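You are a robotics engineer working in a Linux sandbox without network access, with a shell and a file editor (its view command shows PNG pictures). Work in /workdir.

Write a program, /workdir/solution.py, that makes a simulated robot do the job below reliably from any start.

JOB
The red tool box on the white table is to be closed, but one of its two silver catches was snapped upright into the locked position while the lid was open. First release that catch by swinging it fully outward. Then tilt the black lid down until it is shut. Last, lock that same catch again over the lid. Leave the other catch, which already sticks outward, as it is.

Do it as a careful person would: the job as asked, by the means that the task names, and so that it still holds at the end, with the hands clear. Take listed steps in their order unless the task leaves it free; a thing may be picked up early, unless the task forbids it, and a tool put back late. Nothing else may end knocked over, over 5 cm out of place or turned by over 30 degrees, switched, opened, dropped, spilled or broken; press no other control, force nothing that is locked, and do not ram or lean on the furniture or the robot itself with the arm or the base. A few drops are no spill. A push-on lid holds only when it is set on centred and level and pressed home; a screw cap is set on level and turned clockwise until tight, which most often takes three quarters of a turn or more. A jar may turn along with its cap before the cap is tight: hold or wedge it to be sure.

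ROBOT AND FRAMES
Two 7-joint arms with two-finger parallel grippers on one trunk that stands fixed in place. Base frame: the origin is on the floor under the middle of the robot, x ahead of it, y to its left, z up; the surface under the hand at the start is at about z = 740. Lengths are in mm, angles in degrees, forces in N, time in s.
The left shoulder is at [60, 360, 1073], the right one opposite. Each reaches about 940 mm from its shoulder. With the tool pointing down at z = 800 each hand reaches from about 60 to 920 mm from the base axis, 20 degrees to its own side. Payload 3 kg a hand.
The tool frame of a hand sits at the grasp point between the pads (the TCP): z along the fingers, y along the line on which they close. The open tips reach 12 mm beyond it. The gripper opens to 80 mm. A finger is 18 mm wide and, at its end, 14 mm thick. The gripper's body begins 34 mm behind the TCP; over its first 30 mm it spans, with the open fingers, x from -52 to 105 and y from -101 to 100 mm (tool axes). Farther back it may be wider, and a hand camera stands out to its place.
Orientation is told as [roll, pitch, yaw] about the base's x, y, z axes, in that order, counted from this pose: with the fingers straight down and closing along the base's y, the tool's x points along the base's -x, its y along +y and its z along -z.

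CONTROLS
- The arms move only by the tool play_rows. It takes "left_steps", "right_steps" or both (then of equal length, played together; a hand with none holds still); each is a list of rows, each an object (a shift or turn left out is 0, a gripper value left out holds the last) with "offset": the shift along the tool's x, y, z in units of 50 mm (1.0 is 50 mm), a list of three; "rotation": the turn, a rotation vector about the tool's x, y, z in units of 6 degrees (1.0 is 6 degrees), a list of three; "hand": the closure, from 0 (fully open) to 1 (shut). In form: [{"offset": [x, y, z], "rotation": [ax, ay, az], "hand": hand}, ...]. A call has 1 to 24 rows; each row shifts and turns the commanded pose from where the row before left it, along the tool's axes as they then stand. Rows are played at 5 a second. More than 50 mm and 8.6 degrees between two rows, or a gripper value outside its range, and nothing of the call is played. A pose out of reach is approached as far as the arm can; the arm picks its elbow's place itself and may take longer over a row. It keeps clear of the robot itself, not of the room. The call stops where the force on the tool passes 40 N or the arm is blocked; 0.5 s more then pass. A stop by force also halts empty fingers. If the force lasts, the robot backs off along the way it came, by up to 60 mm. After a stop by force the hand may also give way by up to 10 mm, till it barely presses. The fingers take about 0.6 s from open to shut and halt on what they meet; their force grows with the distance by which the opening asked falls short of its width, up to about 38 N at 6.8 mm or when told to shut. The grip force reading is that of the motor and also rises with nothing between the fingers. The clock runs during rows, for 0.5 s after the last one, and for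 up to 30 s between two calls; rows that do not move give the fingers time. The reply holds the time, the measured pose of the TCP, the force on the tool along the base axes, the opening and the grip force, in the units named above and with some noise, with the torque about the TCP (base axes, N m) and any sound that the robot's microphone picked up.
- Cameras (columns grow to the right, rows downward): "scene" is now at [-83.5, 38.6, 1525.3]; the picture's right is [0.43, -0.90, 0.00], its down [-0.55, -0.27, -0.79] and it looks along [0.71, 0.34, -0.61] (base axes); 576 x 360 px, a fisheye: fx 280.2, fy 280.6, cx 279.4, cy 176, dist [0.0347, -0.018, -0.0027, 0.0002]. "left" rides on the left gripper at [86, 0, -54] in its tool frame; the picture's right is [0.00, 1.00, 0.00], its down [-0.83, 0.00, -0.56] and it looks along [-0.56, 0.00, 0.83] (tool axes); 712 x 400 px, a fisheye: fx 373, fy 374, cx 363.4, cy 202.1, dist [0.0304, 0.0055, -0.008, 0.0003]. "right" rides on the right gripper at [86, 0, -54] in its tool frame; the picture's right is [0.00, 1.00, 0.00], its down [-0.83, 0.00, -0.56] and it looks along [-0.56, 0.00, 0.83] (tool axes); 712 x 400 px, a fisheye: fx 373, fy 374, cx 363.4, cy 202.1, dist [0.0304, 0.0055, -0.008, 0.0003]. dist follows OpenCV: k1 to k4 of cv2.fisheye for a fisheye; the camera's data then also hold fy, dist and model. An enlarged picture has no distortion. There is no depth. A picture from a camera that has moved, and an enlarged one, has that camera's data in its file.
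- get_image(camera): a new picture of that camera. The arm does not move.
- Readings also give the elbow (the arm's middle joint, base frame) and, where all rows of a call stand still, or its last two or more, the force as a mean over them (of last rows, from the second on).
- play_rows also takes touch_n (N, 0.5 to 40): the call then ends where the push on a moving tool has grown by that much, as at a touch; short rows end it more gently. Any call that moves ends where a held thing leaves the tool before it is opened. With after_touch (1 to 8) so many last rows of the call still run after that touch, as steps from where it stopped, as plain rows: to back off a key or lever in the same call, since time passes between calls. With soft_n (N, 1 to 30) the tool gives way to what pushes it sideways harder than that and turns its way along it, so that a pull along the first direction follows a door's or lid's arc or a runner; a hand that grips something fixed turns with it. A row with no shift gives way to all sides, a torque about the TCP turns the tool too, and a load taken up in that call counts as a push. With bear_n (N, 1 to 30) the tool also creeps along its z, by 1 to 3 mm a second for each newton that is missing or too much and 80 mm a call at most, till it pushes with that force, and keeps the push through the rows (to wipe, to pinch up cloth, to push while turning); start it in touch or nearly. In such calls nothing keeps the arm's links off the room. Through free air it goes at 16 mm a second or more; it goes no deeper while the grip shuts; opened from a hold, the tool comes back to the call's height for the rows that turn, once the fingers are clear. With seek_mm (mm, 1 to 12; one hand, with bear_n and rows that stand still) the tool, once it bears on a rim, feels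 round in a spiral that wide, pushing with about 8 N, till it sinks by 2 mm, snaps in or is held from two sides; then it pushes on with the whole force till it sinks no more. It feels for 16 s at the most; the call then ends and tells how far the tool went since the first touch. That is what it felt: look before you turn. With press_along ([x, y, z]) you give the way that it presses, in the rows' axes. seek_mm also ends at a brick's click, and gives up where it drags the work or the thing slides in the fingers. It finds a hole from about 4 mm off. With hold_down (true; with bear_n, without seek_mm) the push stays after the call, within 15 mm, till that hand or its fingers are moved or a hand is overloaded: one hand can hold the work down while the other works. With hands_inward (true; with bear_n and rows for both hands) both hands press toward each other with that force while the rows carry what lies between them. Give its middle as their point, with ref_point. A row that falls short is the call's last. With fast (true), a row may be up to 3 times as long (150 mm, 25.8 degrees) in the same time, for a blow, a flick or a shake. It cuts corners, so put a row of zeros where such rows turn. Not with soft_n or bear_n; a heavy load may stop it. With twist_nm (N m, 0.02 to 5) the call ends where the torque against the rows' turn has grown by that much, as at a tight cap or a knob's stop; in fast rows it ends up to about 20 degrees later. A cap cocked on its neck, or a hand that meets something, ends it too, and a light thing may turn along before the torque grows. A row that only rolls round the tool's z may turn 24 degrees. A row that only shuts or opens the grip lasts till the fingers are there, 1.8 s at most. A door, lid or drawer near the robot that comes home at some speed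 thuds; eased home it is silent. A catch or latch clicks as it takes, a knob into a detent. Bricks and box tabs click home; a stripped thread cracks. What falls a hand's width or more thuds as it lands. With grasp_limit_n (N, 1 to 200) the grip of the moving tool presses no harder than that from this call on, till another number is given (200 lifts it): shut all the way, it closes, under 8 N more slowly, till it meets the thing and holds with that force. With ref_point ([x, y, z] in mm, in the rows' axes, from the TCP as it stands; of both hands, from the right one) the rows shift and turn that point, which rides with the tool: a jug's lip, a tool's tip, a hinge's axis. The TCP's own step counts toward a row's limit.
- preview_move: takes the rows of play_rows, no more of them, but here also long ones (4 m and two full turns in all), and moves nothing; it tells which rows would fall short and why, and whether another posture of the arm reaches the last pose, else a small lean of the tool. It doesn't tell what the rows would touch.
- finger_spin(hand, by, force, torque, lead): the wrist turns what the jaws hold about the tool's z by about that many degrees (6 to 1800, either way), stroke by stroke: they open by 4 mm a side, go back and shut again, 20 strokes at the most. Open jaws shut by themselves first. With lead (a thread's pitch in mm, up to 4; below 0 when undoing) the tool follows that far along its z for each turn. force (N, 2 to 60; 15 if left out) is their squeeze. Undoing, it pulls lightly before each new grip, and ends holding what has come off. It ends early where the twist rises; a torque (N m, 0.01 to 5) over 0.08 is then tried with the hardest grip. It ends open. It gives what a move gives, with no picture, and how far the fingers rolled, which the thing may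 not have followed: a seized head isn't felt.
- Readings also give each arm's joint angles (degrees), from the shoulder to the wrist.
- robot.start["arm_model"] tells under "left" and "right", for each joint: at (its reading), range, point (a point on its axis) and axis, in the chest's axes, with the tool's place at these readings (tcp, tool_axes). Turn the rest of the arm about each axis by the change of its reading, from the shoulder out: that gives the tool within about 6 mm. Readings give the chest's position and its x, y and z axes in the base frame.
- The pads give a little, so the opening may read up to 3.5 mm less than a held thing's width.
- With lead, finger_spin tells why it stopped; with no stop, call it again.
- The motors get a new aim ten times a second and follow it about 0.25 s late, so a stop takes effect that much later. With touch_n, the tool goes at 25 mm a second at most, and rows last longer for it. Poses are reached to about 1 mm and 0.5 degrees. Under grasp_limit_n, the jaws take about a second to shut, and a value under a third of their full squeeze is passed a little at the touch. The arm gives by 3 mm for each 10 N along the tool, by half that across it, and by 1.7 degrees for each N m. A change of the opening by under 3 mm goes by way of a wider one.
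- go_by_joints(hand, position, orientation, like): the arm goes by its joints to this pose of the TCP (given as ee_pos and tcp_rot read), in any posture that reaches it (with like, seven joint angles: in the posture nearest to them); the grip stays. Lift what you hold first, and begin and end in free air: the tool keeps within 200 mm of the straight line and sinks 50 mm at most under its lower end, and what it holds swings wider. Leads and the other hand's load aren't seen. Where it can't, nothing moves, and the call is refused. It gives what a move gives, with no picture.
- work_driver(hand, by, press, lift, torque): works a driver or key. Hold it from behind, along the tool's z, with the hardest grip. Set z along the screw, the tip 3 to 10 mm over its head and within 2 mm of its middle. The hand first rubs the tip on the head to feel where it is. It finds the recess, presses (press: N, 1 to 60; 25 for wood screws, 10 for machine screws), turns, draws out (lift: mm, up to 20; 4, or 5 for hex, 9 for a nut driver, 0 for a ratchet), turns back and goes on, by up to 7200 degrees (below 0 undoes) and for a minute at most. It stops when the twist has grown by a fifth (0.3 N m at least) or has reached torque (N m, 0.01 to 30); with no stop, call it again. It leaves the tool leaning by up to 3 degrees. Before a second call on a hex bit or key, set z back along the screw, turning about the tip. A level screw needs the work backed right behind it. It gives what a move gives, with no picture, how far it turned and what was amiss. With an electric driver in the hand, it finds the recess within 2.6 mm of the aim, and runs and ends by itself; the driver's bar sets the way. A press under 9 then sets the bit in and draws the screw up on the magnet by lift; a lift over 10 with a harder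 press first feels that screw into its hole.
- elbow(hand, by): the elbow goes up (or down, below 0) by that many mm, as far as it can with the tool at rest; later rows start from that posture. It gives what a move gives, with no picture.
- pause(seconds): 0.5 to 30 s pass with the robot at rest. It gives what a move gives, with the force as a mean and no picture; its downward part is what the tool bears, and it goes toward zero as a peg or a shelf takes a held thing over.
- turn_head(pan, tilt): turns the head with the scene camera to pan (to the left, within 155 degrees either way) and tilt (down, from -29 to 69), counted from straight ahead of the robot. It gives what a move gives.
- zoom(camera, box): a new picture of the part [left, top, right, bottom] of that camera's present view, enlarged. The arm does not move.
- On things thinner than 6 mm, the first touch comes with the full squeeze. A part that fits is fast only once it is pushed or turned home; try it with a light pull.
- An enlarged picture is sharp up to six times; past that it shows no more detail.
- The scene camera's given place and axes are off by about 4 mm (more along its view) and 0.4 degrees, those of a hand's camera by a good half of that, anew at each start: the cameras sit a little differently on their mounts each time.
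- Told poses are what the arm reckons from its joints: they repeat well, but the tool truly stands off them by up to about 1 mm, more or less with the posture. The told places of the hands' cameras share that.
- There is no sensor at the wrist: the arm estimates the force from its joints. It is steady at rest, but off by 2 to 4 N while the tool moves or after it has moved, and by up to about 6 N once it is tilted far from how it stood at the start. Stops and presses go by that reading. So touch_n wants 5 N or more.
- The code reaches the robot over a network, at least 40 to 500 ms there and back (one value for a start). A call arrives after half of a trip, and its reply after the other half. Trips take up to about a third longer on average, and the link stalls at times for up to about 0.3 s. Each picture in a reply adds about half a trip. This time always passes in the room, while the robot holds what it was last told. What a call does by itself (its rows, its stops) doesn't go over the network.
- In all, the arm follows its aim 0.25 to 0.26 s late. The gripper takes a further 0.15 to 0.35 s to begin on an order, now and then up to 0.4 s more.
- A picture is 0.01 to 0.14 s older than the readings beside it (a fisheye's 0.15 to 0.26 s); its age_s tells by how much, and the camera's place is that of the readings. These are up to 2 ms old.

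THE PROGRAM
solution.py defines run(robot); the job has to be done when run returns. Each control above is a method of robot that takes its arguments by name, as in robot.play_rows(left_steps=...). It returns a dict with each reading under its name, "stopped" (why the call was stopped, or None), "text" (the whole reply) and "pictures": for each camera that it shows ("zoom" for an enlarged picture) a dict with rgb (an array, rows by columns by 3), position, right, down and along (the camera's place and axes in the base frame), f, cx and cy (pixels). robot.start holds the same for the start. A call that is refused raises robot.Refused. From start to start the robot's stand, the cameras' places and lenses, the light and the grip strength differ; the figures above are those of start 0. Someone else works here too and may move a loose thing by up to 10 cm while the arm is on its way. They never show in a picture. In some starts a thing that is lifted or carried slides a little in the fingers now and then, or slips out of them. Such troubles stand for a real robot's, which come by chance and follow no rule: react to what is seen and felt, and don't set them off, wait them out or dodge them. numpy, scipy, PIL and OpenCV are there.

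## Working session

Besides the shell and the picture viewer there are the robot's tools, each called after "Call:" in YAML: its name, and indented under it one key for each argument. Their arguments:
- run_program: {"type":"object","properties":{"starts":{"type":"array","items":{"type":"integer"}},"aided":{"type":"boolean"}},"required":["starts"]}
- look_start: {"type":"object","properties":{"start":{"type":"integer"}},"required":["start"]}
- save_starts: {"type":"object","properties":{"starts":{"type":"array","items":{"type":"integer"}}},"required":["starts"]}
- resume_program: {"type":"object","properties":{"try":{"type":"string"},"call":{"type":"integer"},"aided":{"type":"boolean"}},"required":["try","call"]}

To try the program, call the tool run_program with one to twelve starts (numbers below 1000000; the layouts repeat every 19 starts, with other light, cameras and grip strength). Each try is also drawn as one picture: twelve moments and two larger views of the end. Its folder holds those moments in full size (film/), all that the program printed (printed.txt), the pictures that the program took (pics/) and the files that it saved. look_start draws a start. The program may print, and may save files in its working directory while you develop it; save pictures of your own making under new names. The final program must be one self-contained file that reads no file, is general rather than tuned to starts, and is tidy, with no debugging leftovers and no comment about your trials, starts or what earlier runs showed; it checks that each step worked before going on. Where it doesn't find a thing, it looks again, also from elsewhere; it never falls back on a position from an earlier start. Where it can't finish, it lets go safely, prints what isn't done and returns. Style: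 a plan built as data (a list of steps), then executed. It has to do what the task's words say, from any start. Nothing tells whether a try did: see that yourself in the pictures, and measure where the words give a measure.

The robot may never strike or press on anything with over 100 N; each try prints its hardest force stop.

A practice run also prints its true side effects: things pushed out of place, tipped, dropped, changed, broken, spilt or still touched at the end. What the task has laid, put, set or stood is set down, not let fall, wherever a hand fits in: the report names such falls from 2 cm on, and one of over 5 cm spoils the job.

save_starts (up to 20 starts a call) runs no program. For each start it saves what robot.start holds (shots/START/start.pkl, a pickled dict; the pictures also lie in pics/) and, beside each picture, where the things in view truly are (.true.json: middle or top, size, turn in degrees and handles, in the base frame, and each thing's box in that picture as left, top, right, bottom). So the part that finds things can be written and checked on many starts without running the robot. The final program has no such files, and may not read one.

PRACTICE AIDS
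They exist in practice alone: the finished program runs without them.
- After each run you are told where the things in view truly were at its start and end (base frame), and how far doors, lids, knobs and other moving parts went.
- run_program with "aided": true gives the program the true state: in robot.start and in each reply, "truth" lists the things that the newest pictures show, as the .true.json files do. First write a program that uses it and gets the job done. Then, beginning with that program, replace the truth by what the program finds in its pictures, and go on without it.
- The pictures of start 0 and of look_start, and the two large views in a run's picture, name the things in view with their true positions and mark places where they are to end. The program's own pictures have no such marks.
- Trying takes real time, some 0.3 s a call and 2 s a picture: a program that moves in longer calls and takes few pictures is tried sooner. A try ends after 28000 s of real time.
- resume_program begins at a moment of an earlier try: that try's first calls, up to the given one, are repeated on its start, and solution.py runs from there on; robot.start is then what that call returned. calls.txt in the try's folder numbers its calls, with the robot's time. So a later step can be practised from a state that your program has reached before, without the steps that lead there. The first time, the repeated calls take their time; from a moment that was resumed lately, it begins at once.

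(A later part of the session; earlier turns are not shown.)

Call:
run_program:
  starts: [201,202,203,204,205,206,207,208,209,210]

```text
start 201: the program ran to its end; ended at 131 s after 68 calls; force stops 0; side effects: none; picture: runs/020_start201/film.png
truly, at the start (base frame, mm): left tool box catch middle [638.0, -168.0, 865.0], turned to 0.0 degrees (shut 0.0, open 80.0); tool box lid middle [750.0, 125.0, 959.0], turned to 105.0 degrees (shut 0.0, open 105.0); game clock rocker middle [505.0, -437.0, 800.0], turned to -5.0 degrees (shut -5.0, open 5.0)
truly, at the end (base frame, mm): left tool box catch middle [639.0, -176.0, 865.0], turned to 0.1 degrees (shut 0.0, open 80.0); tool box lid middle [750.0, -60.0, 907.0], turned to -0.0 degrees (shut 0.0, open 105.0); shoulder minus button middle [797.0, -375.0, 768.0], slid to -0.0 (shut 0.0, open 2.0); elbow minus button middle [795.0, -343.0, 768.0], slid to -0.0 (shut 0.0, open 2.0); down button middle [793.0, -311.0, 768.0], slid to -0.0 (shut 0.0, open 2.0); button pad middle [745.0, -326.0, 753.0], turned 93.0 degrees; save button middle [764.0, -276.0, 768.0], slid to -0.0 (shut 0.0, open 2.0); home button middle [827.0, -357.0, 768.0], slid to -0.0 (shut 0.0, open 2.0); go button middle [791.0, -275.0, 768.0], slid to -0.0 (shut 0.0, open 2.0); game clock rocker middle [505.0, -437.0, 800.0], turned to -5.0 degrees (shut -5.0, open 5.0); right tool box catch middle [864.0, -196.0, 829.0], turned to 80.0 degrees (shut 0.0, open 80.0); game clock middle [534.0, -441.0, 766.0], turned 82.0 degrees; piece tray middle [820.0, -535.0, 751.0], turned 86.0 degrees; tool box middle [749.0, -60.0, 801.0], turned 1.0 degrees
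truly, parts that move: left tool box catch turns from 0 (shut) to 80 (open) degrees: 0 at the start, 0 to 80 on the way, 0.1 at the end; tool box lid turns from 0 (shut) to 105 (open) degrees: 105 at the start, -0 to 105 on the way, -0 at the end; game clock rocker turns from -5 (shut) to 5 (open) degrees: -5 at the start, -5 to -5 on the way, -5 at the end; game clock power switch slides from 0 (shut) to 12 (open) mm: 12 at the start, 12 to 12 on the way, 12 at the end; game clock time button slides from 0 (shut) to 2 (open) mm: -0 at the start, -0 to -0 on the way, -0 at the end; save button slides from 0 (shut) to 2 (open) mm: -0 at the start, -0 to -0 on the way, -0 at the end; game clock reset button slides from 0 (shut) to 2 (open) mm: -0 at the start, -0 to -0 on the way, -0 at the end; up button slides from 0 (shut) to 2 (open) mm: -0 at the start, -0 to -0 on the way, -0 at the end
Done: find the tool box
Done: calibrate the hand's camera on it
Done: pick out the upright catch
Done: swing that catch fully outward
Done: tilt the lid down until it is shut
Done: lock that catch over the lid
Done: take the hands clear

start 202: the program ran to its end; ended at 114 s after 68 calls; force stops 0; side effects: none; picture: runs/020_start202/film.png
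truly, at the start (base frame, mm): left tool box catch middle [688.0, -68.0, 865.0], turned to 0.0 degrees (shut 0.0, open 80.0); tool box lid middle [800.0, 225.0, 959.0], turned to 105.0 degrees (shut 0.0, open 105.0)
truly, at the end (base frame, mm): left tool box catch middle [688.0, -72.0, 865.0], turned to 0.1 degrees (shut 0.0, open 80.0); tool box lid middle [799.0, 43.0, 907.0], turned to -0.0 degrees (shut 0.0, open 105.0); elbow minus button middle [845.0, -243.0, 768.0], slid to -0.0 (shut 0.0, open 2.0); down button middle [843.0, -211.0, 768.0], slid to -0.0 (shut 0.0, open 2.0); button pad middle [795.0, -226.0, 753.0], turned 93.0 degrees; save button middle [814.0, -176.0, 768.0], slid to -0.0 (shut 0.0, open 2.0); home button middle [877.0, -257.0, 768.0], slid to -0.0 (shut 0.0, open 2.0); go button middle [841.0, -175.0, 768.0], slid to -0.0 (shut 0.0, open 2.0); game clock rocker middle [555.0, -337.0, 800.0], turned to -5.0 degrees (shut -5.0, open 5.0); right tool box catch middle [912.0, -93.0, 829.0], turned to 80.0 degrees (shut 0.0, open 80.0); game clock middle [584.0, -341.0, 766.0], turned 82.0 degrees; piece tray middle [870.0, -435.0, 751.0], turned 86.0 degrees; tool box middle [799.0, 44.0, 801.0], turned 0.0 degrees
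truly, parts that move: left tool box catch turns from 0 (shut) to 80 (open) degrees: 0 at the start, 0 to 80 on the way, 0.1 at the end; tool box lid turns from 0 (shut) to 105 (open) degrees: 105 at the start, -0 to 105 on the way, -0 at the end; game clock rocker turns from -5 (shut) to 5 (open) degrees: -5 at the start, -5 to -5 on the way, -5 at the end; game clock power switch slides from 0 (shut) to 12 (open) mm: 12 at the start, 12 to 12 on the way, 12 at the end; game clock time button slides from 0 (shut) to 2 (open) mm: -0 at the start, -0 to -0 on the way, -0 at the end; save button slides from 0 (shut) to 2 (open) mm: -0 at the start, -0 to -0 on the way, -0 at the end; right tool box catch turns from 0 (shut) to 80 (open) degrees: 80 at the start, 80 to 80 on the way, 80 at the end; go button slides from 0 (shut) to 2 (open) mm: -0 at the start, -0 to -0 on the way, -0 at the end
Done: find the tool box
Done: calibrate the hand's camera on it
Done: pick out the upright catch
Done: swing that catch fully outward
Done: tilt the lid down until it is shut
Done: lock that catch over the lid
Done: take the hands clear

start 203: the program ran to its end; ended at 109 s after 68 calls; force stops 0; side effects: none; picture: runs/020_start203/film.png
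truly, at the start (base frame, mm): left tool box catch middle [638.0, -118.0, 865.0], turned to 0.0 degrees (shut 0.0, open 80.0); tool box lid middle [750.0, 175.0, 959.0], turned to 105.0 degrees (shut 0.0, open 105.0)
truly, at the end (base frame, mm): left tool box catch middle [641.0, -126.0, 865.0], turned to 0.1 degrees (shut 0.0, open 80.0); tool box lid middle [751.0, -10.0, 907.0], turned to -0.0 degrees (shut 0.0, open 105.0); up button middle [766.0, -262.0, 768.0], slid to -0.0 (shut 0.0, open 2.0); shoulder minus button middle [797.0, -325.0, 768.0], slid to -0.0 (shut 0.0, open 2.0); elbow minus button middle [795.0, -293.0, 768.0], slid to -0.0 (shut 0.0, open 2.0); down button middle [793.0, -261.0, 768.0], slid to -0.0 (shut 0.0, open 2.0); button pad middle [745.0, -276.0, 753.0], turned 93.0 degrees; save button middle [764.0, -226.0, 768.0], slid to -0.0 (shut 0.0, open 2.0); home button middle [827.0, -307.0, 768.0], slid to -0.0 (shut 0.0, open 2.0); go button middle [791.0, -225.0, 768.0], slid to -0.0 (shut 0.0, open 2.0); game clock rocker middle [505.0, -387.0, 800.0], turned to -5.0 degrees (shut -5.0, open 5.0); right tool box catch middle [865.0, -146.0, 829.0], turned to 80.0 degrees (shut 0.0, open 80.0); game clock middle [534.0, -391.0, 766.0], turned 82.0 degrees; piece tray middle [820.0, -485.0, 751.0], turned 86.0 degrees; tool box middle [751.0, -10.0, 801.0], turned 1.0 degrees
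truly, parts that move: left tool box catch turns from 0 (shut) to 80 (open) degrees: 0 at the start, 0 to 80 on the way, 0.1 at the end; tool box lid turns from 0 (shut) to 105 (open) degrees: 105 at the start, -0 to 105 on the way, -0 at the end; game clock rocker turns from -5 (shut) to 5 (open) degrees: -5 at the start, -5 to -5 on the way, -5 at the end; game clock power switch slides from 0 (shut) to 12 (open) mm: 12 at the start, 12 to 12 on the way, 12 at the end; button pad power switch slides from 0 (shut) to 12 (open) mm: 12 at the start, 12 to 12 on the way, 12 at the end; game clock time button slides from 0 (shut) to 2 (open) mm: -0 at the start, -0 to -0 on the way, -0 at the end; save button slides from 0 (shut) to 2 (open) mm: -0 at the start, -0 to -0 on the way, -0 at the end; game clock reset button slides from 0 (shut) to 2 (open) mm: -0 at the start, -0 to -0 on the way, -0 at the end
Done: find the tool box
Done: calibrate the hand's camera on it
Done: pick out the upright catch
Done: swing that catch fully outward
Done: tilt the lid down until it is shut
Done: lock that catch over the lid
Done: take the hands clear

start 204: the program ran to its end; ended at 112 s after 68 calls; force stops 0; side effects: none; picture: runs/020_start204/film.png
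truly, at the start (base frame, mm): left tool box catch middle [588.0, -168.0, 865.0], turned to 0.0 degrees (shut 0.0, open 80.0); tool box lid middle [700.0, 125.0, 959.0], turned to 105.0 degrees (shut 0.0, open 105.0); game clock rocker middle [455.0, -437.0, 800.0], turned to -5.0 degrees (shut -5.0, open 5.0)
truly, at the end (base frame, mm): left tool box catch middle [590.0, -175.0, 865.0], turned to 0.1 degrees (shut 0.0, open 80.0); tool box lid middle [701.0, -59.0, 907.0], turned to -0.0 degrees (shut 0.0, open 105.0); shoulder minus button middle [747.0, -375.0, 768.0], slid to -0.0 (shut 0.0, open 2.0); elbow minus button middle [745.0, -343.0, 768.0], slid to -0.0 (shut 0.0, open 2.0); down button middle [743.0, -311.0, 768.0], slid to -0.0 (shut 0.0, open 2.0); button pad middle [695.0, -326.0, 753.0], turned 93.0 degrees; save button middle [714.0, -276.0, 768.0], slid to -0.0 (shut 0.0, open 2.0); home button middle [777.0, -357.0, 768.0], slid to -0.0 (shut 0.0, open 2.0); go button middle [741.0, -275.0, 768.0], slid to -0.0 (shut 0.0, open 2.0); game clock rocker middle [455.0, -437.0, 800.0], turned to -5.0 degrees (shut -5.0, open 5.0); right tool box catch middle [814.0, -195.0, 829.0], turned to 80.0 degrees (shut 0.0, open 80.0); game clock middle [484.0, -441.0, 766.0], turned 82.0 degrees; piece tray middle [770.0, -535.0, 751.0], turned 86.0 degrees; tool box middle [701.0, -59.0, 801.0], turned 1.0 degrees
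truly, parts that move: left tool box catch turns from 0 (shut) to 80 (open) degrees: 0 at the start, 0 to 80 on the way, 0.1 at the end; tool box lid turns from 0 (shut) to 105 (open) degrees: 105 at the start, -0 to 105 on the way, -0 at the end; game clock rocker turns from -5 (shut) to 5 (open) degrees: -5 at the start, -5 to -5 on the way, -5 at the end; game clock power switch slides from 0 (shut) to 12 (open) mm: 12 at the start, 12 to 12 on the way, 12 at the end; game clock time button slides from 0 (shut) to 2 (open) mm: -0 at the start, -0 to -0 on the way, -0 at the end; save button slides from 0 (shut) to 2 (open) mm: -0 at the start, -0 to -0 on the way, -0 at the end; game clock reset button slides from 0 (shut) to 2 (open) mm: -0 at the start, -0 to -0 on the way, -0 at the end; up button slides from 0 (shut) to 2 (open) mm: -0 at the start, -0 to -0 on the way, -0 at the end
Done: find the tool box
Done: calibrate the hand's camera on it
Done: pick out the upright catch
Done: swing that catch fully outward
Done: tilt the lid down until it is shut
Done: lock that catch over the lid
Done: take the hands clear

start 205: the program ran to its end; ended at 108 s after 68 calls; force stops 0; side effects: none; picture: runs/020_start205/film.png
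truly, at the start (base frame, mm): left tool box catch middle [638.0, -168.0, 865.0], turned to 0.0 degrees (shut 0.0, open 80.0); tool box lid middle [750.0, 125.0, 959.0], turned to 105.0 degrees (shut 0.0, open 105.0)
truly, at the end (base frame, mm): left tool box catch middle [638.0, -175.0, 865.0], turned to 0.1 degrees (shut 0.0, open 80.0); tool box lid middle [749.0, -59.0, 907.0], turned to -0.0 degrees (shut 0.0, open 105.0); elbow minus button middle [795.0, -343.0, 768.0], slid to -0.0 (shut 0.0, open 2.0); down button middle [793.0, -311.0, 768.0], slid to -0.0 (shut 0.0, open 2.0); button pad middle [745.0, -326.0, 753.0], turned 93.0 degrees; save button middle [764.0, -276.0, 768.0], slid to -0.0 (shut 0.0, open 2.0); home button middle [827.0, -357.0, 768.0], slid to -0.0 (shut 0.0, open 2.0); go button middle [791.0, -275.0, 768.0], slid to -0.0 (shut 0.0, open 2.0); game clock rocker middle [505.0, -437.0, 800.0], turned to -5.0 degrees (shut -5.0, open 5.0); right tool box catch middle [863.0, -195.0, 829.0], turned to 80.0 degrees (shut 0.0, open 80.0); game clock middle [534.0, -441.0, 766.0], turned 82.0 degrees; piece tray middle [820.0, -535.0, 751.0], turned 86.0 degrees; tool box middle [749.0, -59.0, 801.0], turned 1.0 degrees
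truly, parts that move: left tool box catch turns from 0 (shut) to 80 (open) degrees: 0 at the start, 0 to 80 on the way, 0.1 at the end; tool box lid turns from 0 (shut) to 105 (open) degrees: 105 at the start, -0 to 105 on the way, -0 at the end; game clock rocker turns from -5 (shut) to 5 (open) degrees: -5 at the start, -5 to -5 on the way, -5 at the end; game clock power switch slides from 0 (shut) to 12 (open) mm: 12 at the start, 12 to 12 on the way, 12 at the end; button pad power switch slides from 0 (shut) to 12 (open) mm: 12 at the start, 12 to 12 on the way, 12 at the end; game clock time button slides from 0 (shut) to 2 (open) mm: -0 at the start, -0 to -0 on the way, -0 at the end; save button slides from 0 (shut) to 2 (open) mm: -0 at the start, -0 to -0 on the way, -0 at the end; game clock reset button slides from 0 (shut) to 2 (open) mm: -0 at the start, -0 to -0 on the way, -0 at the end
Done: find the tool box
Done: calibrate the hand's camera on it
Done: pick out the upright catch
Done: swing that catch fully outward
Done: tilt the lid down until it is shut
Done: lock that catch over the lid
Done: take the hands clear

start 206: the program ran to its end; ended at 108 s after 68 calls; force stops 0; side effects: none; picture: runs/020_start206/film.png
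truly, at the start (base frame, mm): left tool box catch middle [588.0, -168.0, 865.0], turned to 0.0 degrees (shut 0.0, open 80.0); tool box lid middle [700.0, 125.0, 959.0], turned to 105.0 degrees (shut 0.0, open 105.0)
truly, at the end (base frame, mm): left tool box catch middle [591.0, -176.0, 865.0], turned to 0.1 degrees (shut 0.0, open 80.0); tool box lid middle [701.0, -60.0, 907.0], turned to -0.0 degrees (shut 0.0, open 105.0); up button middle [716.0, -312.0, 768.0], slid to -0.0 (shut 0.0, open 2.0); shoulder minus button middle [747.0, -375.0, 768.0], slid to -0.0 (shut 0.0, open 2.0); elbow minus button middle [745.0, -343.0, 768.0], slid to -0.0 (shut 0.0, open 2.0); down button middle [743.0, -311.0, 768.0], slid to -0.0 (shut 0.0, open 2.0); button pad middle [695.0, -326.0, 753.0], turned 93.0 degrees; save button middle [714.0, -276.0, 768.0], slid to -0.0 (shut 0.0, open 2.0); home button middle [777.0, -357.0, 768.0], slid to -0.0 (shut 0.0, open 2.0); go button middle [741.0, -275.0, 768.0], slid to -0.0 (shut 0.0, open 2.0); game clock rocker middle [455.0, -437.0, 800.0], turned to -5.0 degrees (shut -5.0, open 5.0); right tool box catch middle [815.0, -196.0, 829.0], turned to 80.0 degrees (shut 0.0, open 80.0); game clock middle [484.0, -441.0, 766.0], turned 82.0 degrees; piece tray middle [770.0, -535.0, 751.0], turned 86.0 degrees; tool box middle [701.0, -60.0, 801.0], turned 1.0 degrees
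truly, parts that move: left tool box catch turns from 0 (shut) to 80 (open) degrees: 0 at the start, 0 to 80 on the way, 0.1 at the end; tool box lid turns from 0 (shut) to 105 (open) degrees: 105 at the start, -0 to 105 on the way, -0 at the end; game clock rocker turns from -5 (shut) to 5 (open) degrees: -5 at the start, -5 to -5 on the way, -5 at the end; game clock power switch slides from 0 (shut) to 12 (open) mm: 12 at the start, 12 to 12 on the way, 12 at the end; button pad power switch slides from 0 (shut) to 12 (open) mm: 12 at the start, 12 to 12 on the way, 12 at the end; game clock time button slides from 0 (shut) to 2 (open) mm: -0 at the start, -0 to -0 on the way, -0 at the end; game clock reset button slides from 0 (shut) to 2 (open) mm: -0 at the start, -0 to -0 on the way, -0 at the end; save button slides from 0 (shut) to 2 (open) mm: -0 at the start, -0 to -0 on the way, -0 at the end
Done: find the tool box
Done: calibrate the hand's camera on it
Done: pick out the upright catch
Done: swing that catch fully outward
Done: tilt the lid down until it is shut
Done: lock that catch over the lid
Done: take the hands clear

start 207: the program ran to its end; ended at 135 s after 68 calls; force stops 0; side effects: none; picture: runs/020_start207/film.png
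truly, at the start (base frame, mm): left tool box catch middle [638.0, -168.0, 865.0], turned to 0.0 degrees (shut 0.0, open 80.0); tool box lid middle [750.0, 125.0, 959.0], turned to 105.0 degrees (shut 0.0, open 105.0)
truly, at the end (base frame, mm): left tool box catch middle [639.0, -176.0, 865.0], turned to 0.1 degrees (shut 0.0, open 80.0); tool box lid middle [750.0, -60.0, 907.0], turned to -0.0 degrees (shut 0.0, open 105.0); up button middle [766.0, -312.0, 768.0], slid to -0.0 (shut 0.0, open 2.0); shoulder minus button middle [797.0, -375.0, 768.0], slid to -0.0 (shut 0.0, open 2.0); elbow minus button middle [795.0, -343.0, 768.0], slid to -0.0 (shut 0.0, open 2.0); down button middle [793.0, -311.0, 768.0], slid to -0.0 (shut 0.0, open 2.0); button pad middle [745.0, -326.0, 753.0], turned 93.0 degrees; save button middle [764.0, -276.0, 768.0], slid to -0.0 (shut 0.0, open 2.0); home button middle [827.0, -357.0, 768.0], slid to -0.0 (shut 0.0, open 2.0); go button middle [791.0, -275.0, 768.0], slid to -0.0 (shut 0.0, open 2.0); game clock rocker middle [505.0, -437.0, 800.0], turned to -5.0 degrees (shut -5.0, open 5.0); right tool box catch middle [864.0, -196.0, 829.0], turned to 80.0 degrees (shut 0.0, open 80.0); game clock middle [534.0, -441.0, 766.0], turned 82.0 degrees; piece tray middle [820.0, -535.0, 751.0], turned 86.0 degrees; tool box middle [750.0, -59.0, 801.0], turned 1.0 degrees
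truly, parts that move: left tool box catch turns from 0 (shut) to 80 (open) degrees: 0 at the start, 0 to 80 on the way, 0.1 at the end; tool box lid turns from 0 (shut) to 105 (open) degrees: 105 at the start, -0 to 105 on the way, -0 at the end; game clock rocker turns from -5 (shut) to 5 (open) degrees: -5 at the start, -5 to -5 on the way, -5 at the end; game clock power switch slides from 0 (shut) to 12 (open) mm: 12 at the start, 12 to 12 on the way, 12 at the end; game clock time button slides from 0 (shut) to 2 (open) mm: -0 at the start, -0 to -0 on the way, -0 at the end; save button slides from 0 (shut) to 2 (open) mm: -0 at the start, -0 to -0 on the way, -0 at the end; game clock reset button slides from 0 (shut) to 2 (open) mm: -0 at the start, -0 to -0 on the way, -0 at the end; up button slides from 0 (shut) to 2 (open) mm: -0 at the start, -0 to -0 on the way, -0 at the end
Done: find the tool box
Done: calibrate the hand's camera on it
Done: pick out the upright catch
Done: swing that catch fully outward
Done: tilt the lid down until it is shut
Done: lock that catch over the lid
Done: take the hands clear

start 208: the program ran to its end; ended at 110 s after 68 calls; force stops 0; side effects: none; picture: runs/020_start208/film.png
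truly, at the start (base frame, mm): left tool box catch middle [638.0, -168.0, 865.0], turned to 0.0 degrees (shut 0.0, open 80.0); tool box lid middle [750.0, 125.0, 959.0], turned to 105.0 degrees (shut 0.0, open 105.0)
truly, at the end (base frame, mm): left tool box catch middle [639.0, -173.0, 865.0], turned to 0.1 degrees (shut 0.0, open 80.0); tool box lid middle [750.0, -57.0, 907.0], turned to -0.0 degrees (shut 0.0, open 105.0); elbow minus button middle [795.0, -343.0, 768.0], slid to -0.0 (shut 0.0, open 2.0); down button middle [793.0, -311.0, 768.0], slid to -0.0 (shut 0.0, open 2.0); button pad middle [745.0, -326.0, 753.0], turned 93.0 degrees; save button middle [764.0, -276.0, 768.0], slid to -0.0 (shut 0.0, open 2.0); home button middle [827.0, -357.0, 768.0], slid to -0.0 (shut 0.0, open 2.0); go button middle [791.0, -275.0, 768.0], slid to -0.0 (shut 0.0, open 2.0); game clock rocker middle [505.0, -437.0, 800.0], turned to -5.0 degrees (shut -5.0, open 5.0); right tool box catch middle [863.0, -194.0, 829.0], turned to 80.0 degrees (shut 0.0, open 80.0); game clock middle [534.0, -441.0, 766.0], turned 82.0 degrees; piece tray middle [820.0, -535.0, 751.0], turned 86.0 degrees; tool box middle [750.0, -57.0, 801.0], turned 0.0 degrees
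truly, parts that move: left tool box catch turns from 0 (shut) to 80 (open) degrees: 0 at the start, 0 to 80 on the way, 0.1 at the end; tool box lid turns from 0 (shut) to 105 (open) degrees: 105 at the start, -0 to 105 on the way, -0 at the end; game clock rocker turns from -5 (shut) to 5 (open) degrees: -5 at the start, -5 to -5 on the way, -5 at the end; game clock power switch slides from 0 (shut) to 12 (open) mm: 12 at the start, 12 to 12 on the way, 12 at the end; game clock time button slides from 0 (shut) to 2 (open) mm: -0 at the start, -0 to -0 on the way, -0 at the end; game clock reset button slides from 0 (shut) to 2 (open) mm: -0 at the start, -0 to -0 on the way, -0 at the end; save button slides from 0 (shut) to 2 (open) mm: -0 at the start, -0 to -0 on the way, -0 at the end; up button slides from 0 (shut) to 2 (open) mm: -0 at the start, -0 to -0 on the way, -0 at the end
Done: find the tool box
Done: calibrate the hand's camera on it
Done: pick out the upright catch
Done: swing that catch fully outward
Done: tilt the lid down until it is shut
Done: lock that catch over the lid
Done: take the hands clear

start 209: the program ran to its end; ended at 123 s after 68 calls; force stops 0; side effects: none; picture: runs/020_start209/film.png
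truly, at the start (base frame, mm): left tool box catch middle [688.0, -68.0, 865.0], turned to 0.0 degrees (shut 0.0, open 80.0); tool box lid middle [800.0, 225.0, 959.0], turned to 105.0 degrees (shut 0.0, open 105.0)
truly, at the end (base frame, mm): left tool box catch middle [688.0, -75.0, 865.0], turned to 0.1 degrees (shut 0.0, open 80.0); tool box lid middle [798.0, 41.0, 907.0], turned to -0.0 degrees (shut 0.0, open 105.0); elbow minus button middle [845.0, -243.0, 768.0], slid to -0.0 (shut 0.0, open 2.0); down button middle [843.0, -211.0, 768.0], slid to -0.0 (shut 0.0, open 2.0); button pad middle [795.0, -226.0, 753.0], turned 93.0 degrees; save button middle [814.0, -176.0, 768.0], slid to -0.0 (shut 0.0, open 2.0); home button middle [877.0, -257.0, 768.0], slid to -0.0 (shut 0.0, open 2.0); go button middle [841.0, -175.0, 768.0], slid to -0.0 (shut 0.0, open 2.0); game clock rocker middle [555.0, -337.0, 800.0], turned to -5.0 degrees (shut -5.0, open 5.0); right tool box catch middle [912.0, -95.0, 829.0], turned to 80.0 degrees (shut 0.0, open 80.0); game clock middle [584.0, -341.0, 766.0], turned 82.0 degrees; piece tray middle [870.0, -435.0, 751.0], turned 86.0 degrees; tool box middle [798.0, 42.0, 801.0], turned 1.0 degrees
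truly, parts that move: left tool box catch turns from 0 (shut) to 80 (open) degrees: 0 at the start, 0 to 80 on the way, 0.1 at the end; tool box lid turns from 0 (shut) to 105 (open) degrees: 105 at the start, -0 to 105 on the way, -0 at the end; game clock rocker turns from -5 (shut) to 5 (open) degrees: -5 at the start, -5 to -5 on the way, -5 at the end; game clock power switch slides from 0 (shut) to 12 (open) mm: 12 at the start, 12 to 12 on the way, 12 at the end; game clock time button slides from 0 (shut) to 2 (open) mm: -0 at the start, -0 to -0 on the way, -0 at the end; save button slides from 0 (shut) to 2 (open) mm: -0 at the start, -0 to -0 on the way, -0 at the end; game clock reset button slides from 0 (shut) to 2 (open) mm: -0 at the start, -0 to -0 on the way, -0 at the end; up button slides from 0 (shut) to 2 (open) mm: -0 at the start, -0 to -0 on the way, -0 at the end
Done: find the tool box
Done: calibrate the hand's camera on it
Done: pick out the upright catch
Done: swing that catch fully outward
Done: tilt the lid down until it is shut
Done: lock that catch over the lid
Done: take the hands clear

start 210: the program ran to its end; ended at 147 s after 68 calls; force stops 0; side effects: none; picture: runs/020_start210/film.png
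truly, at the start (base frame, mm): left tool box catch middle [638.0, -118.0, 865.0], turned to 0.0 degrees (shut 0.0, open 80.0); tool box lid middle [750.0, 175.0, 959.0], turned to 105.0 degrees (shut 0.0, open 105.0); game clock rocker middle [505.0, -387.0, 800.0], turned to -5.0 degrees (shut -5.0, open 5.0)
truly, at the end (base frame, mm): left tool box catch middle [639.0, -122.0, 865.0], turned to 0.1 degrees (shut 0.0, open 80.0); tool box lid middle [750.0, -7.0, 907.0], turned to -0.0 degrees (shut 0.0, open 105.0); elbow minus button middle [795.0, -293.0, 768.0], slid to -0.0 (shut 0.0, open 2.0); down button middle [793.0, -261.0, 768.0], slid to -0.0 (shut 0.0, open 2.0); save button middle [764.0, -226.0, 768.0], slid to -0.0 (shut 0.0, open 2.0); button pad middle [745.0, -276.0, 753.0], turned 93.0 degrees; home button middle [827.0, -307.0, 768.0], slid to -0.0 (shut 0.0, open 2.0); go button middle [791.0, -225.0, 768.0], slid to -0.0 (shut 0.0, open 2.0); game clock rocker middle [505.0, -387.0, 800.0], turned to -5.0 degrees (shut -5.0, open 5.0); right tool box catch middle [863.0, -143.0, 829.0], turned to 80.0 degrees (shut 0.0, open 80.0); game clock middle [534.0, -391.0, 766.0], turned 82.0 degrees; piece tray middle [820.0, -485.0, 751.0], turned 86.0 degrees; tool box middle [750.0, -6.0, 801.0], turned 0.0 degrees
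truly, parts that move: left tool box catch turns from 0 (shut) to 80 (open) degrees: 0 at the start, 0 to 80 on the way, 0.1 at the end; tool box lid turns from 0 (shut) to 105 (open) degrees: 105 at the start, -0 to 105 on the way, -0 at the end; game clock rocker turns from -5 (shut) to 5 (open) degrees: -5 at the start, -5 to -5 on the way, -5 at the end; game clock power switch slides from 0 (shut) to 12 (open) mm: 12 at the start, 12 to 12 on the way, 12 at the end; button pad power switch slides from 0 (shut) to 12 (open) mm: 12 at the start, 12 to 12 on the way, 12 at the end; game clock time button slides from 0 (shut) to 2 (open) mm: -0 at the start, -0 to -0 on the way, -0 at the end; right tool box catch turns from 0 (shut) to 80 (open) degrees: 80 at the start, 80 to 80 on the way, 80 at the end; save button slides from 0 (shut) to 2 (open) mm: -0 at the start, -0 to -0 on the way, -0 at the end
Done: find the tool box
Done: calibrate the hand's camera on it
Done: pick out the upright catch
Done: swing that catch fully outward
Done: tilt the lid down until it is shut
Done: lock that catch over the lid
Done: take the hands clear
```

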